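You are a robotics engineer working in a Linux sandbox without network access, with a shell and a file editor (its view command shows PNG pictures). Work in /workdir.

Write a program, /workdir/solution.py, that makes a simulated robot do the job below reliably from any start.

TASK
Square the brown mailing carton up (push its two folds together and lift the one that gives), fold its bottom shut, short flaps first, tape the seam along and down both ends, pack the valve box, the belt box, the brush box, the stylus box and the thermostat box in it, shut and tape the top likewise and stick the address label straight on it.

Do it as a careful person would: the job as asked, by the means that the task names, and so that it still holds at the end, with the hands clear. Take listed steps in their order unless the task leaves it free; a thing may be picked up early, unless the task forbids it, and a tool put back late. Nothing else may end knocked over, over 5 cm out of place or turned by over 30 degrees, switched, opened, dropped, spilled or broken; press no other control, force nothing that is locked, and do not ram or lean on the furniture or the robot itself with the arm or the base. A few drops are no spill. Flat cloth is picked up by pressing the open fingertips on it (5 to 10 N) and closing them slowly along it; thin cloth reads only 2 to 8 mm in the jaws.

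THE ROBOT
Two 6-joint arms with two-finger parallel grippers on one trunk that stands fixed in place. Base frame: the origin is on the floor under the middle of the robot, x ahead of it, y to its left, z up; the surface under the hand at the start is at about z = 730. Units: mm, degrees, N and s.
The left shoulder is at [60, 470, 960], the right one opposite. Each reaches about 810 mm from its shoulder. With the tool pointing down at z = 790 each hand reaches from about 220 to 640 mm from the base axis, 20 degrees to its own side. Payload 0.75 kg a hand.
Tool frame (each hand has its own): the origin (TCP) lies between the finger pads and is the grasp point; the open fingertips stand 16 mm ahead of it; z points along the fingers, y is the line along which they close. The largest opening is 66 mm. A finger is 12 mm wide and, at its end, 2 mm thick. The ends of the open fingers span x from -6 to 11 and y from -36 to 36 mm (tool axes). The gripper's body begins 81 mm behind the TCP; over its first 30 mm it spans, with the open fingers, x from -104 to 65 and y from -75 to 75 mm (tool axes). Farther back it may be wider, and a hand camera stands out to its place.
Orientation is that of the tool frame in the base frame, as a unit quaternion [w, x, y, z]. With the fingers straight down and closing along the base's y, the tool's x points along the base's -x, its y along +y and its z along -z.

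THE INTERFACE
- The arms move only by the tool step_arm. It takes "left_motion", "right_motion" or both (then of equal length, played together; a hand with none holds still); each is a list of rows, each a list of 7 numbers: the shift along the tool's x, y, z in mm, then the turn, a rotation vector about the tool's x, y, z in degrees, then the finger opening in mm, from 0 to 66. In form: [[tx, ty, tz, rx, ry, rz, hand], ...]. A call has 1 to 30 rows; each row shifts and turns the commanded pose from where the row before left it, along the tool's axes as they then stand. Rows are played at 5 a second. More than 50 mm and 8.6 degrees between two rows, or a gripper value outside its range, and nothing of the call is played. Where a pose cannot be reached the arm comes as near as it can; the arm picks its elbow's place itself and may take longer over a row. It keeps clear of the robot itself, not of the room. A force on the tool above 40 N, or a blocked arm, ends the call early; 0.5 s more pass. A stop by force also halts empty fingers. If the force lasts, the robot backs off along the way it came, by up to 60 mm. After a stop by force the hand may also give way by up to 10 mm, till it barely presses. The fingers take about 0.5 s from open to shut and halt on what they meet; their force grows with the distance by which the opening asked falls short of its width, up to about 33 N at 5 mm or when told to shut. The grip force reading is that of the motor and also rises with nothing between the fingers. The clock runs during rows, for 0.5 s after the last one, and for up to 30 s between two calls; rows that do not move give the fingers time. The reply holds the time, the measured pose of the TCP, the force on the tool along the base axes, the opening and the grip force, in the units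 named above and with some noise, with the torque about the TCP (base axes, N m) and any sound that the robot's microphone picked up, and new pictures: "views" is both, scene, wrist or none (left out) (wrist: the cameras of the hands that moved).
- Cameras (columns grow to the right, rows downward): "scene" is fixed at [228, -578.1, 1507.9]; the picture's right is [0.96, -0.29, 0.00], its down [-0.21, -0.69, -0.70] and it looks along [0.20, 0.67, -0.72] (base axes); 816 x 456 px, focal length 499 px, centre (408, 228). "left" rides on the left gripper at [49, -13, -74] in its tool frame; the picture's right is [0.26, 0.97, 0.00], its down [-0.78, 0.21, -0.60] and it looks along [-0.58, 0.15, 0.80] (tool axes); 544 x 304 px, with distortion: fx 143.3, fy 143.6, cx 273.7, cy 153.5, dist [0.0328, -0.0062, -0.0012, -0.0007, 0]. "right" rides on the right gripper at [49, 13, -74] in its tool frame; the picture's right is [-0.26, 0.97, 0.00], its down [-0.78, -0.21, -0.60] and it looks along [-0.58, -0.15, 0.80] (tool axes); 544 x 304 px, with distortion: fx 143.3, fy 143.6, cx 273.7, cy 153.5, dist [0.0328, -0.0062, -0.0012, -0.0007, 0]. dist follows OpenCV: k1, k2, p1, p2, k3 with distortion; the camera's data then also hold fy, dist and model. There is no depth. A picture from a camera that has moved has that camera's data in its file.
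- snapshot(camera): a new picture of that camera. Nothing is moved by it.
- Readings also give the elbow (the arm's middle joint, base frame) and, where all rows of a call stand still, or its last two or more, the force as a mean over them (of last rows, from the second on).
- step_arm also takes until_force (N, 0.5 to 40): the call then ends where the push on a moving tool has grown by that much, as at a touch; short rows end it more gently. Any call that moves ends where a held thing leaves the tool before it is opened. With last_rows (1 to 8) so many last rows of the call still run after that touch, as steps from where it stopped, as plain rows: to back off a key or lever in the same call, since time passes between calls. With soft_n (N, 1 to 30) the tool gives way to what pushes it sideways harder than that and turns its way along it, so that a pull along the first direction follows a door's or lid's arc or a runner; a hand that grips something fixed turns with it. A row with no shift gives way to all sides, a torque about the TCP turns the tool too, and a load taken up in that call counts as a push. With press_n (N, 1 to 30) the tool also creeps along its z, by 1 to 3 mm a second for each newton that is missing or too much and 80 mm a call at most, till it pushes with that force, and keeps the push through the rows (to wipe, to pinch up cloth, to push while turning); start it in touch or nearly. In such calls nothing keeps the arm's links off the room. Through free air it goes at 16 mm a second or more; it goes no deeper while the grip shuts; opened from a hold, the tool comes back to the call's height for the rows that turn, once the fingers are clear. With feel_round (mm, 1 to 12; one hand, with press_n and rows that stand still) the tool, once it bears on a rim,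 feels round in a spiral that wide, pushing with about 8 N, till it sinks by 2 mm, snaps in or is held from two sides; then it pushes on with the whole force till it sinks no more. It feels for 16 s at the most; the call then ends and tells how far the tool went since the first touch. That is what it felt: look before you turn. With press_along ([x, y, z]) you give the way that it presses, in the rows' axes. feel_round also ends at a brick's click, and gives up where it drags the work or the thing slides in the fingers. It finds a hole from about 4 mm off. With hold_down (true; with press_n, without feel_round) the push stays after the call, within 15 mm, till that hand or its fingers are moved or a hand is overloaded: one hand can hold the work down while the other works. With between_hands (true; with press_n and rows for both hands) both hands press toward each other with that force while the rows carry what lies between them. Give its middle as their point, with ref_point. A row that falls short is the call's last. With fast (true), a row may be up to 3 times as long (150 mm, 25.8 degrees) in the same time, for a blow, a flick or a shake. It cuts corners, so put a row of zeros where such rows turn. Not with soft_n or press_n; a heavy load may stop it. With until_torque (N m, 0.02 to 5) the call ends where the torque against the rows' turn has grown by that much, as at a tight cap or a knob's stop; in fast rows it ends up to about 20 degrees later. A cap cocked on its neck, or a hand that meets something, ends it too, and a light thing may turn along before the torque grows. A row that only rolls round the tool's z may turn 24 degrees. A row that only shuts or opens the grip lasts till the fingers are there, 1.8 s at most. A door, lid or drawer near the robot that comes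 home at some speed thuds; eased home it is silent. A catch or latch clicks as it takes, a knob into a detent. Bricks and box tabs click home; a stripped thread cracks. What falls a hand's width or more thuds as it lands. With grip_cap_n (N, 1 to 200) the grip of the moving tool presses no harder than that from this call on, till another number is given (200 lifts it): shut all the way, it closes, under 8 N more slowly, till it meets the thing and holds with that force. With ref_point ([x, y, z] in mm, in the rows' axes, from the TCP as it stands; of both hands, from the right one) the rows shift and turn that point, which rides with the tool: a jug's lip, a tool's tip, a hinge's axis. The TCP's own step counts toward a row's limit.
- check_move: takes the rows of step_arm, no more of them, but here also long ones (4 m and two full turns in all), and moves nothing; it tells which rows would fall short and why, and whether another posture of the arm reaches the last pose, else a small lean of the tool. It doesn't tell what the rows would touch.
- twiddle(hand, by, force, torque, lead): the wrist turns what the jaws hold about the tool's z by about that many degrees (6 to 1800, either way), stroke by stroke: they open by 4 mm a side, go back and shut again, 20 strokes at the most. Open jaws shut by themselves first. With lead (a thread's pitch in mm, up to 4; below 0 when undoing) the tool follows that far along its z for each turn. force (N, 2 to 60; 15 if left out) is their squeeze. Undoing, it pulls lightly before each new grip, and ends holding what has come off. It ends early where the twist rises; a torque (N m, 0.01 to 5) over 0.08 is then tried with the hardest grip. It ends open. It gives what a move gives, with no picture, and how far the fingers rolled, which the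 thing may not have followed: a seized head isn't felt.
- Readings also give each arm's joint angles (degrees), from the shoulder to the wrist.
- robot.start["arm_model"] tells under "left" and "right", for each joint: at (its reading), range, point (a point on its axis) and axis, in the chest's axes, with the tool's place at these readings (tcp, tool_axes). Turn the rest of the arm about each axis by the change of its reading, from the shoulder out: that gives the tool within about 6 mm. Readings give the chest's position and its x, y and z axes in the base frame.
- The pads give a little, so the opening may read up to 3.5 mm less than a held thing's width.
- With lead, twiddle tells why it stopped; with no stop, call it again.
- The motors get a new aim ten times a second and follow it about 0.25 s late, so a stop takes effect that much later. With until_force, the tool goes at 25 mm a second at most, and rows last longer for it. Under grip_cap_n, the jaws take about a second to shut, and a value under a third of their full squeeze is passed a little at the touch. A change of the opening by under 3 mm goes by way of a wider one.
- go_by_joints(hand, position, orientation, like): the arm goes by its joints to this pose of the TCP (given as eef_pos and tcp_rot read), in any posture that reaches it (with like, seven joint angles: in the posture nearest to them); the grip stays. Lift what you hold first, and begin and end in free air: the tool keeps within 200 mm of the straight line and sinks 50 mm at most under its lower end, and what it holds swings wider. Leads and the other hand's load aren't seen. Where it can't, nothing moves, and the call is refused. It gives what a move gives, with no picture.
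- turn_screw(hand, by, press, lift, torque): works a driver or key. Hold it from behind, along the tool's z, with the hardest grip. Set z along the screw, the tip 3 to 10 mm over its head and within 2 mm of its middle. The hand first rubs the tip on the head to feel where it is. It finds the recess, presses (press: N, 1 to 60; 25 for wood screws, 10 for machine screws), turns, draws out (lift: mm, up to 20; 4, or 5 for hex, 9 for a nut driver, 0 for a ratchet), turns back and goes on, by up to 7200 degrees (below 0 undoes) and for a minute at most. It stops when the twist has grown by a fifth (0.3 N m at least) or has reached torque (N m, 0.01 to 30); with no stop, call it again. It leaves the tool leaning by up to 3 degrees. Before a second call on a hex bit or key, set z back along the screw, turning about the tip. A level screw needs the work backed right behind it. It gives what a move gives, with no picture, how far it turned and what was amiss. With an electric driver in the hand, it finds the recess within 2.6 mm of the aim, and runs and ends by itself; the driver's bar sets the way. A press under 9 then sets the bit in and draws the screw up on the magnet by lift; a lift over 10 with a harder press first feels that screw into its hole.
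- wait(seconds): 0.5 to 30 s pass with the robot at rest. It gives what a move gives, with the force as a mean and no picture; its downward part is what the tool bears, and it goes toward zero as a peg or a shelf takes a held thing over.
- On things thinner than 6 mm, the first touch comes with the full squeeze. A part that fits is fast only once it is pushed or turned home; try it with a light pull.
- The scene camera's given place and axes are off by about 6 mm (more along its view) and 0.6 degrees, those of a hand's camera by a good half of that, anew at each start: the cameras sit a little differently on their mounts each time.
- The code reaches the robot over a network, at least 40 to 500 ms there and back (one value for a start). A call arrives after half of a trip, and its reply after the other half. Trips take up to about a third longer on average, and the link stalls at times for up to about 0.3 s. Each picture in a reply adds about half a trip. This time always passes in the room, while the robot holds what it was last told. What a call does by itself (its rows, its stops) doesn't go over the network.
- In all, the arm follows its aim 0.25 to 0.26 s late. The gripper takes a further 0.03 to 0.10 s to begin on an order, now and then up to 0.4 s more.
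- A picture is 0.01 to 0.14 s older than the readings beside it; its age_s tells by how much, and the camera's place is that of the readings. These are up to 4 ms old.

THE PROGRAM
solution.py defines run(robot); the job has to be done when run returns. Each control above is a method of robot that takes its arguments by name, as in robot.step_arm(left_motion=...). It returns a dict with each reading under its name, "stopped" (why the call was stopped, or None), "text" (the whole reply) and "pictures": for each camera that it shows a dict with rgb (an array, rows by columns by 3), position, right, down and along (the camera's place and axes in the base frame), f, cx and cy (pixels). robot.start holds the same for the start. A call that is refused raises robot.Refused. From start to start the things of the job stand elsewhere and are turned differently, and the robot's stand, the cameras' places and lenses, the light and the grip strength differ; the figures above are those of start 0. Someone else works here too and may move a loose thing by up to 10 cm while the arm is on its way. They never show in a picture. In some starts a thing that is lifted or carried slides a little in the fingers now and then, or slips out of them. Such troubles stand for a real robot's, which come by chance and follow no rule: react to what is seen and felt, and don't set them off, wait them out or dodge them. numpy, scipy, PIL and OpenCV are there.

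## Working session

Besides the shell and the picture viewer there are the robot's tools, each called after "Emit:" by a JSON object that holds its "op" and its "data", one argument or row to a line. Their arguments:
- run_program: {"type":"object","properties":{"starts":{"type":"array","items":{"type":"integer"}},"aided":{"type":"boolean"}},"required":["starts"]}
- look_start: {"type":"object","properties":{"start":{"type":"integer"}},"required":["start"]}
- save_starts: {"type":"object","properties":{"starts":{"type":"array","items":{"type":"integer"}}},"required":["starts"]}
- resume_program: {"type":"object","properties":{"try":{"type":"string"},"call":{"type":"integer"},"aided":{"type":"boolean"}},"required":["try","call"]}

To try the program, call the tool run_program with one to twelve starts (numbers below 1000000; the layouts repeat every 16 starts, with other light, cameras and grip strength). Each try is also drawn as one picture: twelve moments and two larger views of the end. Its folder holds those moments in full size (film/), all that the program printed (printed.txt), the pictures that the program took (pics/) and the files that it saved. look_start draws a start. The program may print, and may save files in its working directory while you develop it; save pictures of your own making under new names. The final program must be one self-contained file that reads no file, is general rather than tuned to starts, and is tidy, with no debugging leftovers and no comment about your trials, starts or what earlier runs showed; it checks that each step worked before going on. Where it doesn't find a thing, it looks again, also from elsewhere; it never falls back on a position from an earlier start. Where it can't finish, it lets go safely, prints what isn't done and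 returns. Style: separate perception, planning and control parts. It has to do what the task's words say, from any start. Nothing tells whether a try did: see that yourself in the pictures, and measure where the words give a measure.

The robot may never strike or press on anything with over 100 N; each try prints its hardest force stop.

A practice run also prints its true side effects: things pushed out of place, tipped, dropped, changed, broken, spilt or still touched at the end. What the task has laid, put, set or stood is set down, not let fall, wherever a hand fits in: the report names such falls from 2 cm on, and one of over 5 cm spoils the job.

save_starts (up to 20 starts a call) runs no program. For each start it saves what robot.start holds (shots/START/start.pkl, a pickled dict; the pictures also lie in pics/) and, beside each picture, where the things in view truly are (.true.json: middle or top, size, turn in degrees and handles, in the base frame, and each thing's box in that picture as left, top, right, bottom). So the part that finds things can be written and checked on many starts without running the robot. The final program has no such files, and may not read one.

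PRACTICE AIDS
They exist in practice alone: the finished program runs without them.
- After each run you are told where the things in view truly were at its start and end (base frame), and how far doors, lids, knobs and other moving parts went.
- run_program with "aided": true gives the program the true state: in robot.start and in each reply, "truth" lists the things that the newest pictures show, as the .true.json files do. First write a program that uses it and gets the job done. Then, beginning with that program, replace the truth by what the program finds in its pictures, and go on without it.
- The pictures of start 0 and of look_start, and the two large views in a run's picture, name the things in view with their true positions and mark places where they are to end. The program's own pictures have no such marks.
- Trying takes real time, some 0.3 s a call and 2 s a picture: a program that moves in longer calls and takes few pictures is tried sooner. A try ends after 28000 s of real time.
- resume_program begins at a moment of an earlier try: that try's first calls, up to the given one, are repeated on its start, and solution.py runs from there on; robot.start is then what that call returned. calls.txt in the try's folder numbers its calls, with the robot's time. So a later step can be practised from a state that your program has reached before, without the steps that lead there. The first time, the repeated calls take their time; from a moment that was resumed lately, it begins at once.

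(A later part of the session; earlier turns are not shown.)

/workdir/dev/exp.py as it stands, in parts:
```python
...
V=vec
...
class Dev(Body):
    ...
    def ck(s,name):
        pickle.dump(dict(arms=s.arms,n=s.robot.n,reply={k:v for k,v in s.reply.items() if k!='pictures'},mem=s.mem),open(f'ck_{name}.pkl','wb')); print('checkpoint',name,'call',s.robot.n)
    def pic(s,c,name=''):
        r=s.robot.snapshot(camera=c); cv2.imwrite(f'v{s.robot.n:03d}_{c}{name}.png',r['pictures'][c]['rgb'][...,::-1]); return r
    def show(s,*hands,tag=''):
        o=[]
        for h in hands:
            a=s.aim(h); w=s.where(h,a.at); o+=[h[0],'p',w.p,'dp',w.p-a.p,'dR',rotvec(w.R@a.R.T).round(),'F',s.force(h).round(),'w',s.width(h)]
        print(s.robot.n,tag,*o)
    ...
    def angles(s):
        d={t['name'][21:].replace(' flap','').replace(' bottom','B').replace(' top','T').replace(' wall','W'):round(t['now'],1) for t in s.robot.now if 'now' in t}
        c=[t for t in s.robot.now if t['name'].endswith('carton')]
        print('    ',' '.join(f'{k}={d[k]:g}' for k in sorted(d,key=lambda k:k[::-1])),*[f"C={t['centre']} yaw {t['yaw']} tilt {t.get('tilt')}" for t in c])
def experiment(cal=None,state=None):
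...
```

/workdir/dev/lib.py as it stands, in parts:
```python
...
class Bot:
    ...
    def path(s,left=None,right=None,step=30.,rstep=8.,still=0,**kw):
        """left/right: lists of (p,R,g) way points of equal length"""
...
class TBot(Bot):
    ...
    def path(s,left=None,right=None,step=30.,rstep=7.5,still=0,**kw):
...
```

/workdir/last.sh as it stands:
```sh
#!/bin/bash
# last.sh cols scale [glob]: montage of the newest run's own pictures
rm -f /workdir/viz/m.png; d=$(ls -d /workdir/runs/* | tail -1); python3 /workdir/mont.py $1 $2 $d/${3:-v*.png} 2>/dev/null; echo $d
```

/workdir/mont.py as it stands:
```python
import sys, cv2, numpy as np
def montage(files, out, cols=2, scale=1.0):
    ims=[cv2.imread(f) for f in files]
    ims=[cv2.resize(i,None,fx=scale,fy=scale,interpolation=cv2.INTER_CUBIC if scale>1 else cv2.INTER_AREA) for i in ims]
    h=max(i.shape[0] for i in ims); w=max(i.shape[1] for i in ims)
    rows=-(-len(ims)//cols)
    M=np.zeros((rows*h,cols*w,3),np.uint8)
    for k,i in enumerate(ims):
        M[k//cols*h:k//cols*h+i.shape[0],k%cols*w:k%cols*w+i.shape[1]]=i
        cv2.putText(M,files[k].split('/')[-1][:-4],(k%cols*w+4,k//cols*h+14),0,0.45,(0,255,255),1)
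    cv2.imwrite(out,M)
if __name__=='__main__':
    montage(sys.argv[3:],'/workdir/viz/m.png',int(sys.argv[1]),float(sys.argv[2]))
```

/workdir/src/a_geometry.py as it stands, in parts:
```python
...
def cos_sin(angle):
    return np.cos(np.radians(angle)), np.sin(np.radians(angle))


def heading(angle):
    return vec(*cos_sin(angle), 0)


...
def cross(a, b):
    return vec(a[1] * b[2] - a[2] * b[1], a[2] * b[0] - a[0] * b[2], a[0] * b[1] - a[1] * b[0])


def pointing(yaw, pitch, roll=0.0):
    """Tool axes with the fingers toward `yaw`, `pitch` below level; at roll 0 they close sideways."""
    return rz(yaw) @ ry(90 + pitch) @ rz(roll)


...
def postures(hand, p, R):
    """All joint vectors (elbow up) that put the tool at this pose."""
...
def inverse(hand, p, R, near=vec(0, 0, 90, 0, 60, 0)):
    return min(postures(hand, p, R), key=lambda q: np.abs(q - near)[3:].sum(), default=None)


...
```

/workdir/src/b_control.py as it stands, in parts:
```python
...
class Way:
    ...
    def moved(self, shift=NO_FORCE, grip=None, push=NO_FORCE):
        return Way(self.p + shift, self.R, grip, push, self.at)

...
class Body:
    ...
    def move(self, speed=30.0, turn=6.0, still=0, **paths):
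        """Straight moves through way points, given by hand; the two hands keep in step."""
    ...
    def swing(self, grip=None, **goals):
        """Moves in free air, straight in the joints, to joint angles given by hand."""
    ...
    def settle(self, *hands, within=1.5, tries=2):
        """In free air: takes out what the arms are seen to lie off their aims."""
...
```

Emit:
{"op": "resume_program", "data": {
  "try": "024_start0",
  "call": 46,
  "aided": true
}}

```text
start 0: the program ran to its end; ended at 147 s after 19 calls; force stops 0; side effects: none; picture: runs/025_start0/film.png
truly, at the start (base frame, mm): brown mailing carton middle [394.0, 5.0, 732.0], turned -94.0 degrees; valve box middle [498.0, 416.0, 758.0], turned -32.0 degrees; brown mailing carton inside top [350.0, 8.0, 813.0], turned -94.0 degrees; belt box middle [445.0, 312.0, 751.0], turned -32.0 degrees; brush box middle [391.0, 477.0, 753.0], turned -32.0 degrees; stylus box middle [358.0, 361.0, 750.0], turned -32.0 degrees; thermostat box middle [294.0, 418.0, 755.0], turned -32.0 degrees; address label middle [545.0, -254.0, 805.0], turned -104.0 degrees; brown mailing carton left bottom flap middle [309.0, 41.0, 738.0], turned to 0.0 degrees (shut 90.0, open 0.0); brown mailing carton front bottom flap middle [303.0, 11.0, 732.0], turned to 0.0 degrees (shut 90.0, open 0.0); brown mailing carton left wall middle [396.0, 35.0, 738.0], turned to 2.0 degrees (shut 90.0, open 0.0); brown mailing carton back bottom flap middle [292.0, -149.0, 741.0], turned to 0.0 degrees (shut 90.0, open 0.0); brown mailing carton back wall middle [383.0, -155.0, 741.0], turned to 178.0 degrees (shut 90.0, open 0.0); brown mailing carton right bottom flap middle [294.0, -179.0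, 735.0], turned to -0.0 degrees (shut 90.0, open 0.0); brown mailing carton left top flap middle [483.0, 29.0, 738.0], turned to 0.0 degrees (shut 90.0, open 0.0); order board middle [397.0, 401.0, 734.0], turned -122.0 degrees
truly, at the end (base frame, mm): brown mailing carton middle [290.0, -25.0, 861.0], turned -69.0 degrees; valve box middle [498.0, 416.0, 758.0], turned -32.0 degrees; brown mailing carton inside top [366.0, 5.0, 906.0], turned -69.0 degrees; brush box middle [391.0, 477.0, 753.0], turned -32.0 degrees; stylus box middle [358.0, 361.0, 750.0], turned -32.0 degrees; thermostat box middle [294.0, 418.0, 755.0], turned -32.0 degrees; address label middle [545.0, -254.0, 805.0], turned -104.0 degrees; brown mailing carton left bottom flap middle [341.0, 69.0, 907.0], turned to 92.1 degrees (shut 90.0, open 0.0); brown mailing carton right bottom flap middle [393.0, -63.0, 906.0], turned to 93.2 degrees (shut 90.0, open 0.0); brown mailing carton left wall middle [327.0, 108.0, 861.0], turned to 88.8 degrees (shut 90.0, open 0.0); brown mailing carton right wall middle [407.0, -101.0, 861.0], turned to 88.8 degrees (shut 90.0, open 0.0); brown mailing carton back bottom flap middle [444.0, 31.0, 953.0], turned to -0.3 degrees (shut 90.0, open 0.0); brown mailing carton front bottom flap middle [290.0, -24.0, 953.0], turned to 0.7 degrees (shut 90.0, open 0.0); brown mailing carton back wall middle [444.0, 31.0, 861.0], turned to 91.2 degrees (shut 90.0, open 0.0); brown mailing carton left top flap middle [327.0, 108.0, 774.0], turned to -0.0 degrees (shut 90.0, open 0.0); brown mailing carton right top flap middle [407.0, -101.0, 774.0], turned to -0.0 degrees (shut 90.0, open 0.0)
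truly, parts that move: brown mailing carton left bottom flap turns from 90 (shut) to 0 (open) degrees: 0 at the start, 0 to 151.3 on the way, 92.1 at the end; brown mailing carton front bottom flap turns from 90 (shut) to 0 (open) degrees: 0 at the start, -0.2 to 2.6 on the way, 0.7 at the end; brown mailing carton left wall turns from 90 (shut) to 0 (open) degrees: 2 at the start, 2 to 90.5 on the way, 88.8 at the end; brown mailing carton back bottom flap turns from 90 (shut) to 0 (open) degrees: 0 at the start, -0.3 to 0 on the way, -0.3 at the end; brown mailing carton back wall turns from 90 (shut) to 0 (open) degrees: 178 at the start, 89.5 to 178 on the way, 91.2 at the end; brown mailing carton right bottom flap turns from 90 (shut) to 0 (open) degrees: -0 at the start, -0 to 153.2 on the way, 93.2 at the end; brown mailing carton left top flap turns from 90 (shut) to 0 (open) degrees: 0 at the start, 0 to 0 on the way, -0 at the end; brown mailing carton right wall turns from 90 (shut) to 0 (open) degrees: 90.5 at the start, 88.7 to 90.5 on the way, 88.8 at the end
-67.4 950. ] dp [-1.9  0.6 -1.1] dR [-0. -0. -0.] F [ 0.  1. -4.] w 30.1
     backB=0 leftB=71.6 rightB=67.4 frontB=1.3 leftT=-0 rightT=-0 frontT=0 backW=90 leftW=90 rightW=90 C=[289.0, -20.0, 861.0] yaw -70.0 tilt 90
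58  l p [344.9  74.9 876.7] dp [ 1.3  4.2 -1.6] dR [ 1. -0. -0.] F [-2.  4.  2.] w 29.9 r p [399.6 -67.1 909.3] dp [ 8.1 -2.4 31. ] dR [ 1. -3. -1.] F [-9. -5. 28.] w 30.5
     backB=0 leftB=132.5 rightB=91.3 frontB=2.6 leftT=-0 rightT=-0 frontT=-1.1 backW=90 leftW=90 rightW=90 C=[291.0, -20.0, 862.0] yaw -70.0 tilt 90
     backB=0 leftB=132.2 rightB=147.1 frontB=1 leftT=-0 rightT=-0 frontT=-0.9 backW=90.6 leftW=89.4 rightW=89.4 C=[291.0, -20.0, 861.0] yaw -70.0 tilt 90
60  l p [341.9  71.9 947.6] dp [-0.4 -2.2 -3.5] dR [ 1.  0. -0.] F [ 3. -6. -1.] w 29.9 r p [391.2 -68.6 948.9] dp [-1.5 -0.6 -2.2] dR [-0.  0. -0.] F [-0.  0. -5.] w 29.9
     backB=0 leftB=79.6 rightB=88.6 frontB=1 leftT=-0 rightT=-0 frontT=-0.5 backW=90.6 leftW=89.4 rightW=89.4 C=[290.0, -21.0, 861.0] yaw -70.0 tilt 90
61  l p [340.6  83.6 868.1] dp [ 0.1  4.4 -1.4] dR [ 1. -0. -0.] F [ 2. -2.  4.] w 29.9 r p [402.  -79.1 877.3] dp [ 7.5 -5.9  7.9] dR [-1. -2.  0.] F [-1.  7. 12.] w 30.2
     backB=0 leftB=150.6 rightB=153.2 frontB=0.8 leftT=-0 rightT=-0 frontT=-0.6 backW=90.7 leftW=89.3 rightW=89.3 C=[291.0, -22.0, 862.0] yaw -70.0 tilt 90
62  l p [339.9  72.9 948.1] dp [-2.4 -1.2 -3. ] dR [ 1.  0. -0.] F [ 4. -6.  0.] w 29.9 r p [391.5 -68.2 948.4] dp [-1.1 -0.2 -2.7] dR [-0. -0. -0.] F [-1.  0. -4.] w 30.0
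     backB=0 leftB=83.9 rightB=90.4 frontB=0.7 leftT=-0 rightT=-0 frontT=0 backW=90.9 leftW=89.1 rightW=89.1 C=[290.0, -22.0, 861.0] yaw -70.0 tilt 90
63  l p [341.3  84.9 867.3] dp [ 0.8  5.7 -2.2] dR [ 1. -0. -0.] F [ 1. -2.  5.] w 29.9 r p [402.5 -78.9 877.8] dp [ 8.  -5.7  8.4] dR [-1. -3.  0.] F [-2.  6. 12.] w 30.0
     backB=0 leftB=151.2 rightB=153 frontB=0.7 leftT=-0 rightT=-0 frontT=-0.2 backW=90.9 leftW=89.1 rightW=89.1 C=[290.0, -22.0, 861.0] yaw -69.0 tilt 90
     backB=0 leftB=151.3 rightB=153 frontB=0.7 leftT=-0 rightT=-0 frontT=-0.1 backW=90.9 leftW=89.1 rightW=89.1 C=[290.0, -23.0, 861.0] yaw -69.0 tilt 90
65  l p [341.4  71.8 948.5] dp [-0.9 -2.2 -2.6] dR [ 0. -0. -0.] F [ 4. -7.  0.] w 29.9 r p [392.2 -68.1 949. ] dp [-0.4 -0.  -2.1] dR [-0. -0. -0.] F [-1. -0. -4.] w 30.1
     backB=-0.3 leftB=92.1 rightB=93.2 frontB=0.7 leftT=-0 rightT=-0 frontT=-0 backW=91.2 leftW=88.8 rightW=88.8 C=[290.0, -25.0, 861.0] yaw -69.0 tilt 90
checkpoint short call 65
```

```bash
cd /workdir; head -n 22 runs/025_start0/printed.txt | cut -c1-200; ./last.sh 1 1
```

```text
{'left': array([ -47.7,   -2.2,   99.3,   -8.4,   64.6, -154.8]), 'right': array([ 34.4,  21. ,  67.8,  19.3,  86.1, 104.5])} [array([-40.8, -13.5, 112.8, -26.5,  48.3,  43.3]), array([ 24.9,  16.6,  
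49  l p [340.6  78.5 990.8] dp [-0.2  0.  -1.2] dR [ 0. -0.  0.] F [-4.  6. -2.] w 29.8 r p [392.8 -72.2 993.5] dp [-1.4  0.2  1.5] dR [ 0. -0.  0.] F [-6. -7. -3.] w 29.9
     backB=0 leftB=59.2 rightB=57.5 frontB=-0.2 leftT=-0 backW=90.6 leftW=89.4 rightW=89.4 C=[289.0, -20.0, 861.0] yaw -71.0 tilt 90
50  l p [347.5  65.5 891.4] dp [ 1.4  2.2 -1.8] dR [ 1. -0. -0.] F [-3.  4.  2.] w 29.7 r p [389.2 -60.1 893.9] dp [ 0.3 -2.9  0.7] dR [-1. -1.  1.] F [-7. -4.  2.] w 30.1
     backB=0 leftB=111.5 rightB=111.8 frontB=-0.2 leftT=-0 backW=90.2 leftW=89.8 rightW=89.8 C=[290.0, -21.0, 861.0] yaw -71.0 tilt 90
51  l p [341.6  72.3 949.3] dp [-0.8 -1.8 -1.9] dR [ 0. -0.  0.] F [ 5. -6. -0.] w 29.9 r p [391.3 -68.5 949.8] dp [-1.3 -0.5 -1.3] dR [-0.  0. -0.] F [ 1.  1. -3.] w 29.9
     backB=0 leftB=60.7 rightB=59.8 frontB=-0.2 rightT=-0 backW=90.6 leftW=89.4 rightW=89.4 C=[289.0, -21.0, 861.0] yaw -70.0 tilt 90
52  l p [347.4  66.  891.3] dp [ 1.2  2.7 -1.8] dR [ 1. -0.  0.] F [-3.  5.  3.] w 29.9 r p [390.2 -61.  893.8] dp [ 1.3 -3.7  0.6] dR [-1. -1.  0.] F [-8. -5.  2.] w 30.2
     backB=0 leftB=111.7 rightB=112.2 frontB=-0.2 leftT=-0 backW=90.3 leftW=89.7 rightW=89.7 C=[292.0, -21.0, 861.0] yaw -70.0 tilt 90
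     backB=0 leftB=111.7 rightB=112.7 frontB=-0.2 leftT=-0 backW=90.4 leftW=89.6 rightW=89.6 C=[293.0, -22.0, 861.0] yaw -70.0 tilt 90
54  l p [342.   73.8 948.3] dp [-0.4 -0.3 -2.9] dR [ 0. -0. -0.] F [ 4. -6. -0.] w 29.9 r p [392.1 -67.5 949.9] dp [-0.5  0.5 -1.2] dR [-0.  0. -0.] F [ 0. -0. -4.] w 30.1
     backB=0 leftB=65.6 rightB=67.4 frontB=-0.2 leftT=-0 backW=91.3 leftW=88.7 rightW=88.7 C=[291.0, -20.0, 861.0] yaw -70.0 tilt 90
55  l p [346.7  74.5 877.7] dp [ 3.1  3.8 -0.6] dR [ 1. -1. -0.] F [-2.  1.  4.] w 29.9 r p [399.8 -65.9 910.2] dp [ 8.3 -1.2 31.9] dR [ 1. -3. -1.] F [-7. -3. 31.] w 30.5
     backB=0 leftB=131.9 rightB=89.3 frontB=1.5 leftT=-0 backW=91 leftW=89 rightW=89 C=[293.0, -21.0, 861.0] yaw -70.0 tilt 90
57  l p [341.   72.3 948.6] dp [-1.4 -1.7 -2.6] dR [ 0.  0. -0.] F [ 4. -7. -0.] w 29.9 r p [390.8 -67.4 950. ] dp [-1.9  0.6 -1.1] dR [-0. -0. -0.] F [ 0.  1. -4.] w 30.1
     backB=0 leftB=71.6 rightB=67.4 frontB=1.3 leftT=-0 rightT=-0 frontT=0 backW=90 leftW=90 rightW=90 C=[289.0, -20.0, 861.0] yaw -70.0 tilt 90
58  l p [344.9  74.9 876.7] dp [ 1.3  4.2 -1.6] dR [ 1. -0. -0.] F [-2.  4.  2.] w 29.9 r p [399.6 -67.1 909.3] dp [ 8.1 -2.4 31. ] dR [ 1. -3. -1.] F [-9. -5. 28.] w 30.5
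     backB=0 leftB=132.5 rightB=91.3 frontB=2.6 leftT=-0 rightT=-0 frontT=-1.1 backW=90 leftW=90 rightW=90 C=[291.0, -20.0, 862.0] yaw -70.0 tilt 90
     backB=0 leftB=132.2 rightB=147.1 frontB=1 leftT=-0 rightT=-0 frontT=-0.9 backW=90.6 leftW=89.4 rightW=89.4 C=[291.0, -20.0, 861.0] yaw -70.0 tilt 90
60  l p [341.9  71.9 947.6] dp [-0.4 -2.2 -3.5] dR [ 1.  0. -0.] F [ 3. -6. -1.] w 29.9 r p [391.2 -68.6 948.9] dp [-1.5 -0.6 -2.2] dR [-0.  0. -0.] F [-0.  0. -5.] w 29.9
     backB=0 leftB=79.6 rightB=88.6 frontB=1 leftT=-0 rightT=-0 frontT=-0.5 backW=90.6 leftW=89.4 rightW=89.4 C=[290.0, -21.0, 861.0] yaw -70.0 tilt 90
61  l p [340.6  83.6 868.1] dp [ 0.1  4.4 -1.4] dR [ 1. -0. -0.] F [ 2. -2.  4.] w 29.9 r p [402.  -79.1 877.3] dp [ 7.5 -5.9  7.9] dR [-1. -2.  0.] F [-1.  7. 12.] w 30.2
/workdir/runs/025_start0
```

View /workdir/viz/m.png

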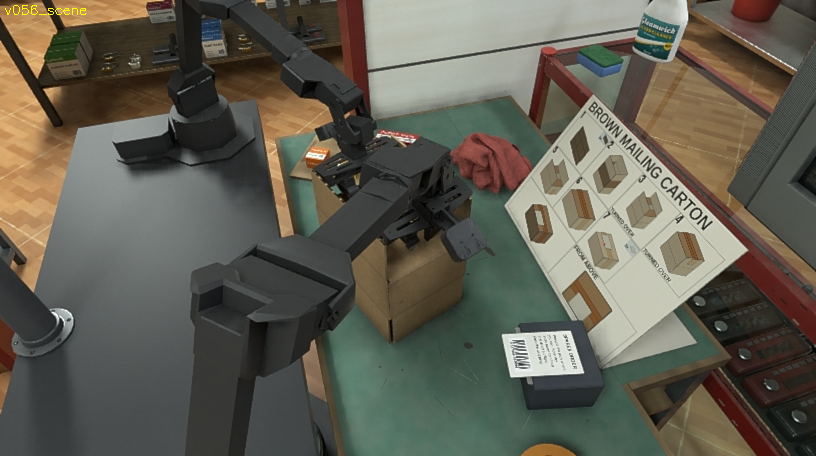

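```bash
cd /workdir; cat > solution.py <<'EOF'
import sys; sys.path.insert(0,'/workdir/dev')
from exp import *
@experiment(cal=0,state=('025','short'))
def run(b):
    C=V(367,3.5,912); yaw=-69.5; G=rz(yaw); S={'left':-1,'right':1}
    def both(f,*specs,**kw):
        b.move(**{h:[f(s,*a) for a in specs] for h,s in S.items()},**kw); b.show('left','right'); b.angles()
    def at(s,u,v,z,pitch,g=0,f=NO_FORCE): return Way(C+G@V(s*u,s*v,z),G@pointing(90+s*90,pitch,180),g,f,at=FINGERTIP)
    both(at,(80,0,110,65),(50,-105,115,50),(15,-105,65,50))
    def long(s,a,r,f):
        c,sn=cos_sin(a); return at(s,15,-(80-r*sn+6*c),r*c+6*sn,50,0,f*(G@V(0,s*c,-sn)))
    both(long,(0,65,0),(15,65,1),speed=8)
    both(long,(30,65,2),(60,60,3),speed=8); b.pic('scene')
    both(long,(90,55,4),speed=8); b.pic('scene'); b.ck('down')
    for hold in (0,10,20,30):
        both(long,(90,55,4),speed=10)
        if hold: b.robot.wait(seconds=hold)
        both(long,(35,60,0),speed=15)
    both(at,(60,-40,130,50,0),speed=15); b.pic('scene'); b.robot.wait(seconds=20); b.angles(); b.ck('long')
EOF
```

```text
(no output)
```

Emit:
{"op": "resume_program", "data": {
  "try": "025_start0",
  "call": 65,
  "aided": true
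}}

```text
start 0: the program ran to its end; ended at 254 s after 20 calls; force stops 0; side effects: none; picture: runs/026_start0/film.png
truly, at the start (base frame, mm): brown mailing carton middle [394.0, 5.0, 732.0], turned -94.0 degrees; valve box middle [498.0, 416.0, 758.0], turned -32.0 degrees; brown mailing carton inside top [350.0, 8.0, 813.0], turned -94.0 degrees; belt box middle [445.0, 312.0, 751.0], turned -32.0 degrees; brush box middle [391.0, 477.0, 753.0], turned -32.0 degrees; stylus box middle [358.0, 361.0, 750.0], turned -32.0 degrees; thermostat box middle [294.0, 418.0, 755.0], turned -32.0 degrees; address label middle [545.0, -254.0, 805.0], turned -104.0 degrees; brown mailing carton left bottom flap middle [309.0, 41.0, 738.0], turned to 0.0 degrees (shut 90.0, open 0.0); brown mailing carton front bottom flap middle [303.0, 11.0, 732.0], turned to 0.0 degrees (shut 90.0, open 0.0); brown mailing carton left wall middle [396.0, 35.0, 738.0], turned to 2.0 degrees (shut 90.0, open 0.0); brown mailing carton back bottom flap middle [292.0, -149.0, 741.0], turned to 0.0 degrees (shut 90.0, open 0.0); brown mailing carton back wall middle [383.0, -155.0, 741.0], turned to 178.0 degrees (shut 90.0, open 0.0); brown mailing carton right bottom flap middle [294.0, -179.0, 735.0], turned to -0.0 degrees (shut 90.0, open 0.0); brown mailing carton left top flap middle [483.0, 29.0, 738.0], turned to 0.0 degrees (shut 90.0, open 0.0); order board middle [397.0, 401.0, 734.0], turned -122.0 degrees
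truly, at the end (base frame, mm): brown mailing carton middle [296.0, -43.0, 861.0], turned -59.0 degrees; valve box middle [498.0, 416.0, 758.0], turned -32.0 degrees; brown mailing carton inside top [366.0, 0.0, 906.0], turned -59.0 degrees; belt box middle [445.0, 312.0, 751.0], turned -32.0 degrees; brush box middle [391.0, 477.0, 753.0], turned -32.0 degrees; stylus box middle [358.0, 361.0, 750.0], turned -32.0 degrees; thermostat box middle [294.0, 418.0, 755.0], turned -32.0 degrees; address label middle [545.0, -254.0, 805.0], turned -104.0 degrees; brown mailing carton front bottom flap middle [324.0, -26.0, 936.0], turned to 53.4 degrees (shut 90.0, open 0.0); brown mailing carton back bottom flap middle [411.0, 20.0, 936.0], turned to 53.4 degrees (shut 90.0, open 0.0); brown mailing carton left bottom flap middle [330.0, 57.0, 907.0], turned to 91.7 degrees (shut 90.0, open 0.0); brown mailing carton right bottom flap middle [406.0, -63.0, 906.0], turned to 93.0 degrees (shut 90.0, open 0.0); brown mailing carton left wall middle [310.0, 93.0, 861.0], turned to 87.8 degrees (shut 90.0, open 0.0); brown mailing carton back wall middle [439.0, 37.0, 861.0], turned to 92.2 degrees (shut 90.0, open 0.0); brown mailing carton right wall middle [426.0, -98.0, 861.0], turned to 87.8 degrees (shut 90.0, open 0.0); brown mailing carton back top flap middle [439.0, 37.0, 770.0], turned to -0.1 degrees (shut 90.0, open 0.0)
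truly, parts that move: brown mailing carton left bottom flap turns from 90 (shut) to 0 (open) degrees: 0 at the start, 0 to 151.3 on the way, 91.7 at the end; brown mailing carton front bottom flap turns from 90 (shut) to 0 (open) degrees: 0 at the start, -0.2 to 90.3 on the way, 53.4 at the end; brown mailing carton left wall turns from 90 (shut) to 0 (open) degrees: 2 at the start, 2 to 89.7 on the way, 87.8 at the end; brown mailing carton back bottom flap turns from 90 (shut) to 0 (open) degrees: 0 at the start, 0 to 90.4 on the way, 53.4 at the end; brown mailing carton back wall turns from 90 (shut) to 0 (open) degrees: 178 at the start, 90.3 to 178 on the way, 92.2 at the end; brown mailing carton right bottom flap turns from 90 (shut) to 0 (open) degrees: -0 at the start, -0 to 153.1 on the way, 93 at the end; brown mailing carton left top flap turns from 90 (shut) to 0 (open) degrees: 0 at the start, 0 to 0 on the way, -0 at the end; brown mailing carton right wall turns from 90 (shut) to 0 (open) degrees: 89.4 at the start, 87.6 to 89.7 on the way, 87.8 at the end
rontB=44.6 rightT=-0 frontT=1.3 backW=92.3 leftW=87.7 rightW=87.7 C=[298.0, -37.0, 861.0] yaw -59.0 tilt 90
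74  l p [392.7  30.8 917.3] dp [ 7.5  4.5 -0.7] dR [ 1. -1.  0.] F [ 4. -1.  7.] w 0.3 r p [341.3 -19.8 914.7] dp [-7.5 -0.5 -3.3] dR [-1. -1.  2.] F [-9. -6.  4.] w 0.0
     backB=85.5 leftB=91.8 rightB=93.1 frontB=89.5 rightT=-0 frontT=0.9 backW=91.9 leftW=88.1 rightW=88.1 C=[298.0, -38.0, 861.0] yaw -59.0 tilt 90
76  l p [409.4  33.  961.1] dp [ 0.4 -2.2 -3.5] dR [ 1. -0. -0.] F [ 0. -1. -5.] w 0.3 r p [325.3 -27.6 961.8] dp [ 0.4  0.6 -2.8] dR [-0. -0.  0.] F [ 7.  7. -0.] w 0.0
     backB=50.9 leftB=91.7 rightB=93.1 frontB=53.1 rightT=-0 frontT=1.5 backW=92.4 leftW=87.6 rightW=87.6 C=[297.0, -41.0, 861.0] yaw -59.0 tilt 90
77  l p [393.1  30.2 917.1] dp [ 7.9  3.9 -0.9] dR [ 1. -1.  1.] F [ 4. -2.  7.] w 0.3 r p [342.2 -21.3 914.1] dp [-6.7 -2.  -3.9] dR [-1. -1.  2.] F [-8. -6.  6.] w 0.0
     backB=85.9 leftB=91.7 rightB=93.1 frontB=90.3 rightT=-0 frontT=1.1 backW=92.1 leftW=87.9 rightW=87.9 C=[298.0, -40.0, 861.0] yaw -59.0 tilt 90
79  l p [406.9  34.3 960.7] dp [-2.2 -1.  -3.8] dR [ 0. -0. -0.] F [-0. -0. -4.] w 0.3 r p [324.8 -29.1 962.2] dp [-0.1 -0.8 -2.4] dR [-0. -0.  0.] F [ 6.  6. -0.] w 0.0
     backB=52.5 leftB=91.7 rightB=93 frontB=53.4 rightT=-0 frontT=1.8 backW=92.3 leftW=87.7 rightW=87.7 C=[296.0, -42.0, 861.0] yaw -59.0 tilt 90
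80  l p [390.5  29.9 916.2] dp [ 5.3  3.6 -1.8] dR [ 1. -1.  0.] F [ 4. -1.  6.] w 0.3 r p [342.5 -22.  914. ] dp [-6.3 -2.7 -4. ] dR [-1. -1.  1.] F [-8. -6.  5.] w 0.0
     backB=87 leftB=91.7 rightB=93 frontB=90.3 rightT=-0 frontT=0.6 backW=91.8 leftW=88.3 rightW=88.3 C=[298.0, -42.0, 861.0] yaw -59.0 tilt 90
82  l p [407.2  34.8 961.9] dp [-1.9 -0.5 -2.7] dR [ 0. -0.  0.] F [ 0.  0. -3.] w 0.3 r p [325.  -29.7 963.6] dp [ 0.1 -1.5 -1. ] dR [-0. -0.  0.] F [ 6.  6. -0.] w 0.0
     backB=53.4 leftB=91.7 rightB=93 frontB=53.4 rightT=-0 frontT=1.8 backW=92.2 leftW=87.8 rightW=87.8 C=[296.0, -43.0, 861.0] yaw -59.0 tilt 90
83  l p [ 382.6   72.3 1036.8] dp [-0.8 -1.4 -5.2] dR [ 1.  0. -0.] F [ 2. -3. -2.] w 0.3 r p [ 350.1  -66.8 1039.5] dp [-0.4 -0.1 -2.5] dR [-0.  0. -0.] F [-0. -0. -4.] w 0.0
     backB=53.4 leftB=91.7 rightB=93 frontB=53.4 rightT=-0 frontT=1.8 backW=92.2 leftW=87.8 rightW=87.8 C=[296.0, -43.0, 861.0] yaw -59.0 tilt 90
     backB=53.4 leftB=91.7 rightB=93 frontB=53.4 rightT=-0 frontT=1.8 backW=92.2 leftW=87.8 rightW=87.8 C=[296.0, -43.0, 861.0] yaw -59.0 tilt 90
checkpoint long call 85
```

```bash
cd /workdir; head -n 12 runs/026_start0/printed.txt | cut -c1-200; ./last.sh 2 .8
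```

```text
66  l p [457.2  53.2 975.9] dp [-2.9 -1.1 -1.1] dR [ 0. -0. -0.] F [-6.  4. -0.] w 0.3 r p [271.6 -46.1 977.5] dp [-2.3  1.2  0.5] dR [ 0. -0. -0.] F [2. 0. 2.] w 0.0
     backB=0 leftB=91.8 rightB=93.2 frontB=-0.1 backT=1 backW=91 leftW=89 rightW=89 C=[292.0, -26.0, 861.0] yaw -69.0 tilt 90
67  l p [432.9  46.6 973.6] dp [ 6.6  4.9 -2.7] dR [0. 0. 1.] F [ 9. -3.  1.] w 0.3 r p [306.6 -36.3 974.9] dp [-1.  -1.6 -1.4] dR [-0. -0.  0.] F [-9. -7. -1.] w 0.0
     backB=12.2 leftB=91.8 rightB=93.2 frontB=12.9 backT=1 backW=92.4 leftW=87.6 rightW=87.6 C=[296.0, -32.0, 861.0] yaw -63.0 tilt 90
68  l p [394.6  30.3 952. ] dp [3.8 1.9 4.8] dR [-0. -0.  1.] F [5. 1. 6.] w 0.3 r p [342.  -23.6 946.7] dp [-1.2 -2.1 -0.4] dR [-1. -1.  0.] F [-10.  -6.   5.] w 0.0
     backB=50.8 leftB=91.8 rightB=93.2 frontB=53.5 frontT=0.7 backW=92.3 leftW=87.7 rightW=87.7 C=[299.0, -37.0, 861.0] yaw -59.0 tilt 90
70  l p [382.5  24.7 916.8] dp [-2.6 -1.6 -1.2] dR [ 1. -0. -1.] F [ 1. -3.  6.] w 0.3 r p [349.5 -19.5 919.4] dp [ 0.7 -0.2  1.4] dR [-1. -2.  0.] F [2. 5. 8.] w 0.0
     backB=87.1 leftB=91.8 rightB=93.2 frontB=84.7 rightT=-0 frontT=2.1 backW=92.1 leftW=87.9 rightW=87.9 C=[298.0, -39.0, 861.0] yaw -59.0 tilt 90
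checkpoint down call 71
72  l p [382.2  24.7 915.7] dp [-3.  -1.6 -2.3] dR [ 1. -0. -1.] F [ 1. -2.  7.] w 0.3 r p [349.7 -19.7 918.3] dp [ 0.8 -0.4  0.3] dR [-1. -2.  0.] F [2. 4. 7.] w 0.0
     backB=87.9 leftB=91.8 rightB=93.2 frontB=85.8 rightT=-0 frontT=2.2 backW=92 leftW=88 rightW=88 C=[298.0, -39.0, 861.0] yaw -59.0 tilt 90
73  l p [408.4  33.1 960.9] dp [-0.7 -2.1 -3.7] dR [ 0.  0. -0.] F [ 0. -0. -4.] w 0.3 r p [324.2 -27.1 962.5] dp [-0.7  1.2 -2.1] dR [-0. -0.  0.] F [ 6.  6. -0.] w 0.0
/workdir/runs/026_start0
```

```bash
cd /workdir; cat >> dev/exp.py <<'EOF'
class Dry(Dev):
    """Kinematics only: prints the joint angles after each move."""
    def __init__(s,state):
        d=pickle.load(open(glob.glob(f'/workdir/runs/{state[0]}*/ck_{state[1]}.pkl')[0],'rb')); s.arms,s.mem,s.reply=d['arms'],d['mem'],d['reply']; s.robot=s; s.n=0
    def play(s,steps,still=0,**o):
        for h,st in steps.items():
            a=s.arms[h]; Q=np.array([a.q]+[q for q,_ in st]); a.q,a.aim=st[-1]
            print(h[0],len(st),'q',a.q.round(),'min|q5|',np.abs(Q[:,4]).min().round(),'maxstep',np.abs(np.diff(Q,axis=0)).max().round(),'minq3',Q[:,2].min().round())
    def joints(s,h): return s.arms[h].q
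    def wait(s,**k): pass
    def pic(s,*a): pass
    def ck(s,*a): pass
    def show(s,*a,**k): pass
    def angles(s): pass
_experiment=experiment
def experiment(cal=None,state=None):
    def deco(f):
        if f.__module__=='__main__': f(Dry(state))
        return _experiment(cal,state)(f)
    return deco
GT=pointing(0,60); GRIP=V(-33,-17.5,-5); ROLLER=GT.T@(V(141,-48,0)-GRIP)
def gunR(md,lean):
    m=heading(md); c,s=cos_sin(lean); a=-Z*c-m*s; bb=-m*c+Z*s
    return np.c_[a,bb,cross(a,bb)]
def pickgun(b,centre,yaw):
    G=rz(yaw); R=G@GT; p=centre+G@GRIP; pre=Way(p-R[:,2]*70,R,45); up=Way(pre.p+Z*130,R,45)
    b.swing(right=inverse('right',up.p,R)); b.move(right=pre); b.settle('right'); b.move(right=Way(p,R),speed=15); b.show('right')
    b.move(right=Way(p,R,0),still=2); b.arms['right'].load=(.45,GT.T@(V(25,0,0)-GRIP))
    b.move(right=Way(p+Z*20,R),speed=8); b.move(right=Way(p+Z*150,R)); b.show('right')
EOF
cat > solution.py <<'EOF'
import sys; sys.path.insert(0,'/workdir/dev')
from exp import *
@experiment(cal=0,state=('026','long'))
def run(b):
    C=V(368,-3,915.5); yaw=-59; G=rz(yaw); md=yaw+180
    b.move(right=b.aim('right').moved(V(0,-200,30)))
    pickgun(b,V(439,-430,759),-14)
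    def gun(u,z,lean,f=NO_FORCE,v=0): return Way(C+G@V(u,v,z),gunR(md,lean)@GT,None,f,ROLLER)
    def hold(u,z,f=0,g=66): return Way(C+G@V(u,0,z),G@pointing(0,45,180),g,-f*Z,FINGERTIP)
    b.move(right=b.aim('right').moved(Z*150))
    w=gun(230,40,-10); print(postures('right',w.tcp,w.R))
    b.swing(right=inverse('right',w.tcp,w.R,b.arms['right'].q)); b.move(right=w); b.show('right'); b.pic('scene')
    b.move(left=hold(-55,75)); b.move(left=hold(-55,4,12),speed=10); b.show('left'); b.angles()
    b.move(right=gun(150,-45,-25)); b.settle('right'); b.show('right'); b.pic('scene'); b.pic('right'); b.ck('gun')
    U=G[:,0]
    b.move(right=gun(125.5,-45,-25,-4*U),speed=6); b.show('right'); b.angles(); b.pic('scene'); b.pic('right')
    b.move(right=gun(125.5,-2,-25,-4*U),speed=8); b.show('right'); b.angles(); b.pic('scene')
    b.move(right=[gun(122,8,-20,-2*U-3*Z),gun(112,12,-10,-6*Z),gun(60,12,5,-8*Z)],speed=8); b.show('right'); b.angles(); b.pic('scene'); b.pic('right')
    b.move(right=gun(0,12,5,-8*Z),speed=8); b.show('right'); b.angles(); b.pic('scene'); b.ck('half')
EOF
python3 solution.py
```

```text
r 7 q [12. -2. 97. 40. 92. 81.] min|q5| 74.0 maxstep 5.0 minq3 80.0
r 14 q [ 17. -19. 138. -25.  37.  48.] min|q5| 37.0 maxstep 5.0 minq3 97.0
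r 5 q [ 17.   5. 148. -86.  15. 114.] min|q5| 15.0 maxstep 25.0 minq3 138.0
r 5 q [  13.   22.  142. -130.   17.  155.] min|q5| 15.0 maxstep 11.0 minq3 142.0
r 1 q [  13.   22.  142. -130.   17.  155.] min|q5| 17.0 maxstep 0.0 minq3 142.0
r 3 q [  13.   17.  142. -117.   15.  142.] min|q5| 15.0 maxstep 5.0 minq3 142.0
r 5 q [ 13.  -8. 137. -30.  27.  50.] min|q5| 13.0 maxstep 26.0 minq3 137.0
r 5 q [ 13. -20. 117. -16.  57.  32.] min|q5| 27.0 maxstep 6.0 minq3 117.0
[array([ 19.9,  -2.7, 100.8,  34.3,  26.6, 151.7]), array([  19.9,   -2.7,  100.8, -145.7,  -26.6,  -28.3])]
r 22 q [ 20.  -3. 101.  34.  27. 152.] min|q5| 27.0 maxstep 5.0 minq3 101.0
r 1 q [ 20.  -3. 101.  34.  27. 152.] min|q5| 27.0 maxstep 0.0 minq3 101.0
l 3 q [ -56.    4.  108.   -6.   23. -172.] min|q5| 23.0 maxstep 13.0 minq3 94.0
l 8 q [ -56.   10.  115.  -13.   10. -165.] min|q5| 10.0 maxstep 2.0 minq3 108.0
r 4 q [ 22.   4. 116.  93.  20. 105.] min|q5| 19.0 maxstep 18.0 minq3 101.0
r 5 q [ 26.   3. 117.  96.  16. 103.] min|q5| 16.0 maxstep 1.0 minq3 116.0
r 6 q [ 26.  -0. 112.  69.  17. 132.] min|q5| 16.0 maxstep 5.0 minq3 112.0Traceback (most recent call last):
  File "/workdir/solution.py", line 3, in <module>
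    @experiment(cal=0,state=('026','long'))
     ~~~~~~~~~~^^^^^^^^^^^^^^^^^^^^^^^^^^^^
  File "/workdir/dev/exp.py", line 72, in deco
    if f.__module__=='__main__': f(Dry(state))
                                 ~^^^^^^^^^^^^
  File "/workdir/solution.py", line 18, in run
    b.move(right=[gun(122,8,-20,-2*U-3*Z),gun(112,12,-10,-6*Z),gun(60,12,5,-8*Z)],speed=8); b.show('right'); b.angles(); b.pic('scene'); b.pic('right')
    ~~~~~~^^^^^^^^^^^^^^^^^^^^^^^^^^^^^^^^^^^^^^^^^^^^^^^^^^^^^^^^^^^^^^^^^^^^^^^^^^^^^^^^
  File "/workdir/src/b_control.py", line 157, in move
    self.play({hand: self.arms[hand].solve(ways) for hand, ways in fine.items()}, still)
                     ~~~~~~~~~~~~~~~~~~~~~^^^^^^
  File "/workdir/src/b_control.py", line 82, in solve
    raise Trouble(f'the {self.hand} hand cannot reach {way.p.round()}')
exp.Trouble: the right hand cannot reach [ 428. -103.  926.]
```

```bash
cd /workdir; cat > dev/t_gunik.py <<'EOF'
import sys; sys.path.insert(0,'/workdir/dev')
from exp import *
C=V(368,-3,915.5); yaw=-59; G=rz(yaw); md=yaw+180
for pitch,roll in ((50,180),(60,180),(50,0),(80,0)):
    T=pointing(0,pitch,roll); RO=T.T@(V(141,-48,0)-GRIP); print('pitch',pitch,'roll',roll)
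    for c,y in ((V(439,-430,759),-14),(V(433,-476,759),7)):
        R=rz(y)@T; print('  grasp',*[q.round() for q in postures('right',c+rz(y)@GRIP,R)],'| pre',*[q.round() for q in postures('right',c+rz(y)@GRIP-R[:,2]*70+Z*100,R)])
    for u,z,l in ((125,-45,-25),(112,12,-10),(0,12,5),(-110,12,5),(-170,-10,-10)):
        w=Way(C+G@V(u,0,z),gunR(md,l)@T,at=RO); print('  ',u,z,l,*[q.round() for q in postures('right',w.tcp,w.R)])
EOF
python3 dev/t_gunik.py
```

```text
pitch 50 roll 180
  grasp [  16.   26.  146. -144.   33.   -7.] [ 16.  26. 146.  36. -33. 173.] | pre [ 23. -17. 150. -61.  26. -92.] [ 23. -17. 150. 119. -26.  88.]
  grasp [-11.  25. 148. 159.  34.   4.] | pre [-16. -20. 152.  56.  18. 107.] [ -16.  -20.  152. -124.  -18.  -73.]
   125 -45 -25 [ 25.   5. 109.  56.  25. -38.] [  25.    5.  109. -124.  -25.  142.]
   112 12 -10 [39.  0. 97.  1. 32. 12.]
   0 12 5 [ 65.  13.  78. -37.  52.  45.] [  65.   13.   78.  143.  -52. -135.]
   -110 12 5 [ 75.  30.  53. -39.  65.  48.] [  75.   30.   53.  141.  -65. -132.]
   -170 -10 -10 [ 74.  26.  65. -35.  49.  61.] [  74.   26.   65.  145.  -49. -119.]
pitch 60 roll 180
  grasp [  13.   22.  142. -130.   17.  -25.] [ 13.  22. 142.  50. -17. 155.] | pre [  17.  -15.  141.  -30.   31. -126.] [ 17. -15. 141. 150. -31.  54.]
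  grasp [ -9.  22. 143. 149.  16.  16.] [  -9.   22.  143.  -31.  -16. -164.] | pre [-12. -17. 143.  21.  27. 145.] [ -12.  -17.  143. -159.  -27.  -35.]
   125 -45 -25 [ 26.   3. 117.  96.  16. -77.] [ 26.   3. 117. -84. -16. 103.]
   112 12 -10 [ 40.  -2. 106. -10.  16.  22.] [  40.   -2.  106.  170.  -16. -158.]
   0 12 5 [ 66.  10.  87. -53.  42.  60.] [  66.   10.   87.  127.  -42. -120.]
   -110 12 5 [ 77.  25.  65. -53.  55.  61.] [  77.   25.   65.  127.  -55. -119.]
   -170 -10 -10 [ 76.  24.  74. -54.  43.  79.] [  76.   24.   74.  126.  -43. -101.]
pitch 50 roll 0
  grasp [  16.   26.  146. -144.   33.  173.] [ 16.  26. 146.  36. -33.  -7.] | pre [ 23. -17. 150. -61.  26.  88.] [ 23. -17. 150. 119. -26. -92.]
  grasp [-11.  25. 148. -21. -34.   4.] | pre [-16. -20. 152.  56.  18. -73.] [ -16.  -20.  152. -124.  -18.  107.]
   125 -45 -25 [ 25.   5. 109.  56.  25. 142.] [  25.    5.  109. -124.  -25.  -38.]
   112 12 -10 [  39.    0.   97.    1.   32. -168.]
   0 12 5 [  65.   13.   78.  -37.   52. -135.] [ 65.  13.  78. 143. -52.  45.]
   -110 12 5 [  75.   30.   53.  -39.   65. -132.] [ 75.  30.  53. 141. -65.  48.]
   -170 -10 -10 [  74.   26.   65.  -35.   49. -119.] [ 74.  26.  65. 145. -49.  61.]
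pitch 80 roll 0
  grasp [  7.  22. 129. -11.  19.  31.] [   7.   22.  129.  169.  -19. -149.] | pre [  8.  -4. 123.  -5.  52.  25.]
  grasp [ -6.  22. 130.   7.  18. -19.] [  -6.   22.  130. -173.  -18.  161.] | pre [ -6.  -5. 124.   3.  52. -15.]
   125 -45 -25 [ 31.   6. 127. 173.  34.  31.] [  31.    6.  127.   -7.  -34. -149.]
   112 12 -10 [  42.   -2.  118. -149.   19.  -17.] [ 42.  -2. 118.  31. -19. 163.]
   0 12 5 [  67.    9.  102. -102.   37.  -73.] [ 67.   9. 102.  78. -37. 107.]
   -110 12 5 [ 78.  23.  82. -90.  47. -84.] [ 78.  23.  82.  90. -47.  96.]
   -170 -10 -10 [ 79.  25.  84. -95.  45. -62.] [ 79.  25.  84.  85. -45. 118.]
```

```bash
cd /workdir; python3 - <<'EOF'
s=open('dev/exp.py').read()
s=s[:s.index('GT=pointing')]+'''GT=pointing(0,50,180); GRIP=V(-33,-17.5,-5); ROLLER=GT.T@(V(141,-48,0)-GRIP)
def gunR(md,lean):
    m=heading(md); c,s=cos_sin(lean); a=-Z*c-m*s; bb=-m*c+Z*s
    return np.c_[a,bb,cross(a,bb)]
def pickgun(b,centre,yaw):
    G=rz(yaw); R=G@GT; p=centre+G@GRIP; pre=Way(p+Z*60,R,45); near=V(0,0,0,-140,30,0)
    q=inverse('right',pre.p,R,near); b.swing(right=q+V(0,-25,-15,0,0,0),grip=45); b.swing(right=q); b.settle('right'); b.move(right=Way(p,R),speed=12); b.show('right')
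    b.move(right=Way(p,R,0),still=2); b.arms['right'].load=(.45,GT.T@(V(25,0,0)-GRIP))
    b.move(right=Way(p+Z*20,R),speed=8); b.move(right=Way(p+Z*90,R),speed=15); b.show('right')
'''
open('dev/exp.py','w').write(s)
s=open('solution.py').read()
s=s.replace("    b.move(right=b.aim('right').moved(Z*150))\n","    b.swing(right=b.arms['right'].q+V(0,-15,-20,0,0,0))\n").replace("w.R,b.arms['right'].q))","w.R))")
s=s.replace("pointing(0,45,180)","pointing(0,58,180)")
open('solution.py','w').write(s)
EOF
python3 solution.py
```

```text
r 7 q [12. -2. 97. 40. 92. 81.] min|q5| 74.0 maxstep 5.0 minq3 80.0
r 39 q [  16.  -15.  132. -125.   23.  -29.] min|q5| 23.0 maxstep 4.0 minq3 97.0
r 8 q [  16.   10.  147. -125.   23.  -29.] min|q5| 23.0 maxstep 3.0 minq3 132.0
r 6 q [  16.   26.  146. -144.   33.   -7.] min|q5| 23.0 maxstep 5.0 minq3 146.0
r 1 q [  16.   26.  146. -144.   33.   -7.] min|q5| 33.0 maxstep 0.0 minq3 146.0
r 3 q [  16.   20.  147. -140.   30.  -13.] min|q5| 30.0 maxstep 2.0 minq3 146.0
r 5 q [  16.    3.  147. -107.   20.  -49.] min|q5| 20.0 maxstep 10.0 minq3 147.0
r 7 q [  16.  -12.  127. -107.   20.  -49.] min|q5| 20.0 maxstep 3.0 minq3 127.0
[array([ 19.7,   0.7,  91.5,  23.2,  41.2, -17.5]), array([  19.7,    0.7,   91.5, -156.8,  -41.2,  162.5])]
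r 22 q [ 20.   1.  91.  23.  41. -18.] min|q5| 20.0 maxstep 6.0 minq3 91.0
r 1 q [ 20.   1.  91.  23.  41. -18.] min|q5| 41.0 maxstep 0.0 minq3 91.0Traceback (most recent call last):
  File "/workdir/solution.py", line 3, in <module>
    @experiment(cal=0,state=('026','long'))
     ~~~~~~~~~~^^^^^^^^^^^^^^^^^^^^^^^^^^^^
  File "/workdir/dev/exp.py", line 72, in deco
    if f.__module__=='__main__': f(Dry(state))
                                 ~^^^^^^^^^^^^
  File "/workdir/solution.py", line 13, in run
    b.move(left=hold(-55,75)); b.move(left=hold(-55,4,12),speed=10); b.show('left'); b.angles()
    ~~~~~~^^^^^^^^^^^^^^^^^^^
  File "/workdir/src/b_control.py", line 157, in move
    self.play({hand: self.arms[hand].solve(ways) for hand, ways in fine.items()}, still)
                     ~~~~~~~~~~~~~~~~~~~~~^^^^^^
  File "/workdir/src/b_control.py", line 82, in solve
    raise Trouble(f'the {self.hand} hand cannot reach {way.p.round()}')
exp.Trouble: the left hand cannot reach [340.  44. 990.]
```

```bash
cd /workdir; sed -i 's/pointing(0,58,180)/pointing(-20,60,180)/' solution.py; python3 solution.py | tail -7
```

```text
l 3 q [ -51.   11.   91.  -17.   52. -144.] min|q5| 46.0 maxstep 2.0 minq3 91.0
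l 8 q [ -51.   16.   99.  -21.   40. -139.] min|q5| 40.0 maxstep 2.0 minq3 91.0
r 4 q [ 21.   5. 109.  58.  28. -42.] min|q5| 28.0 maxstep 12.0 minq3 91.0
r 5 q [ 25.   5. 109.  57.  25. -38.] min|q5| 25.0 maxstep 1.0 minq3 109.0
r 6 q [ 25.   2. 104.  45.  30. -25.] min|q5| 25.0 maxstep 3.0 minq3 104.0
r 11 q [ 57.   8.  86. -33.  46.  39.] min|q5| 30.0 maxstep 15.0 minq3 86.0
r 8 q [ 65.  13.  78. -37.  52.  45.] min|q5| 46.0 maxstep 1.0 minq3 78.0
```

Emit:
{"op": "resume_program", "data": {
  "try": "026_start0",
  "call": 85,
  "aided": true
}}

```text
start 0: the program ran to its end; ended at 272 s after 8 calls; force stops 1, the hardest at 40 N; side effects: none; picture: runs/027_start0/film.png
truly, at the start (base frame, mm): brown mailing carton middle [394.0, 5.0, 732.0], turned -94.0 degrees; valve box middle [498.0, 416.0, 758.0], turned -32.0 degrees; brown mailing carton inside top [350.0, 8.0, 813.0], turned -94.0 degrees; belt box middle [445.0, 312.0, 751.0], turned -32.0 degrees; brush box middle [391.0, 477.0, 753.0], turned -32.0 degrees; stylus box middle [358.0, 361.0, 750.0], turned -32.0 degrees; thermostat box middle [294.0, 418.0, 755.0], turned -32.0 degrees; address label middle [545.0, -254.0, 805.0], turned -104.0 degrees; brown mailing carton left bottom flap middle [309.0, 41.0, 738.0], turned to 0.0 degrees (shut 90.0, open 0.0); brown mailing carton front bottom flap middle [303.0, 11.0, 732.0], turned to 0.0 degrees (shut 90.0, open 0.0); brown mailing carton left wall middle [396.0, 35.0, 738.0], turned to 2.0 degrees (shut 90.0, open 0.0); brown mailing carton back bottom flap middle [292.0, -149.0, 741.0], turned to 0.0 degrees (shut 90.0, open 0.0); brown mailing carton back wall middle [383.0, -155.0, 741.0], turned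 to 178.0 degrees (shut 90.0, open 0.0); brown mailing carton right bottom flap middle [294.0, -179.0, 735.0], turned to -0.0 degrees (shut 90.0, open 0.0); brown mailing carton left top flap middle [483.0, 29.0, 738.0], turned to 0.0 degrees (shut 90.0, open 0.0); order board middle [397.0, 401.0, 734.0], turned -122.0 degrees
truly, at the end (base frame, mm): brown mailing carton middle [296.0, -42.0, 861.0], turned -59.0 degrees; valve box middle [498.0, 416.0, 758.0], turned -32.0 degrees; belt box middle [445.0, 312.0, 751.0], turned -32.0 degrees; brush box middle [391.0, 477.0, 753.0], turned -32.0 degrees; stylus box middle [358.0, 361.0, 750.0], turned -32.0 degrees; thermostat box middle [294.0, 418.0, 755.0], turned -32.0 degrees; address label middle [545.0, -254.0, 805.0], turned -104.0 degrees; red tape gun middle [464.0, -427.0, 759.0], turned -15.0 degrees; brown mailing carton back bottom flap middle [412.0, 20.0, 936.0], turned to 53.4 degrees (shut 90.0, open 0.0); brown mailing carton left bottom flap middle [330.0, 58.0, 907.0], turned to 91.7 degrees (shut 90.0, open 0.0); brown mailing carton front bottom flap middle [324.0, -25.0, 936.0], turned to 53.4 degrees (shut 90.0, open 0.0); brown mailing carton left wall middle [310.0, 93.0, 861.0], turned to 87.7 degrees (shut 90.0, open 0.0); brown mailing carton back wall middle [439.0, 37.0, 861.0], turned to 92.3 degrees (shut 90.0, open 0.0); brown mailing carton right bottom flap middle [406.0, -63.0, 906.0], turned to 93.0 degrees (shut 90.0, open 0.0); label feeder middle [570.0, -261.0, 767.0], turned -104.0 degrees; brown mailing carton right wall middle [426.0, -98.0, 861.0], turned to 87.7 degrees (shut 90.0, open 0.0)
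truly, parts that move: brown mailing carton left bottom flap turns from 90 (shut) to 0 (open) degrees: 0 at the start, 0 to 91.8 on the way, 91.7 at the end; brown mailing carton front bottom flap turns from 90 (shut) to 0 (open) degrees: 0 at the start, -0.1 to 90.3 on the way, 53.4 at the end; brown mailing carton left wall turns from 90 (shut) to 0 (open) degrees: 2 at the start, 2 to 89 on the way, 87.7 at the end; brown mailing carton back bottom flap turns from 90 (shut) to 0 (open) degrees: 0 at the start, 0 to 90.4 on the way, 53.4 at the end; brown mailing carton back wall turns from 90 (shut) to 0 (open) degrees: 178 at the start, 91 to 178 on the way, 92.3 at the end; brown mailing carton right bottom flap turns from 90 (shut) to 0 (open) degrees: -0 at the start, -0 to 93.2 on the way, 93 at the end; brown mailing carton left top flap turns from 90 (shut) to 0 (open) degrees: 0 at the start, 0 to 0 on the way, 0 at the end; brown mailing carton right wall turns from 90 (shut) to 0 (open) degrees: 89 at the start, 87.6 to 89 on the way, 87.7 at the end
TROUBLE stopped in row 6 (right hand): the force on the tool passed its limit at 40 N (the readings are from after the stop); the commanded pose is now the measured one
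  File "solution.py", line 7, in run
    pickgun(b,V(439,-430,759),-14)
    ~~~~~~~^^^^^^^^^^^^^^^^^^^^^^^
```

```bash
cd /workdir; ./last.sh 2 .8
```

```text
/workdir/runs/027_start0
```

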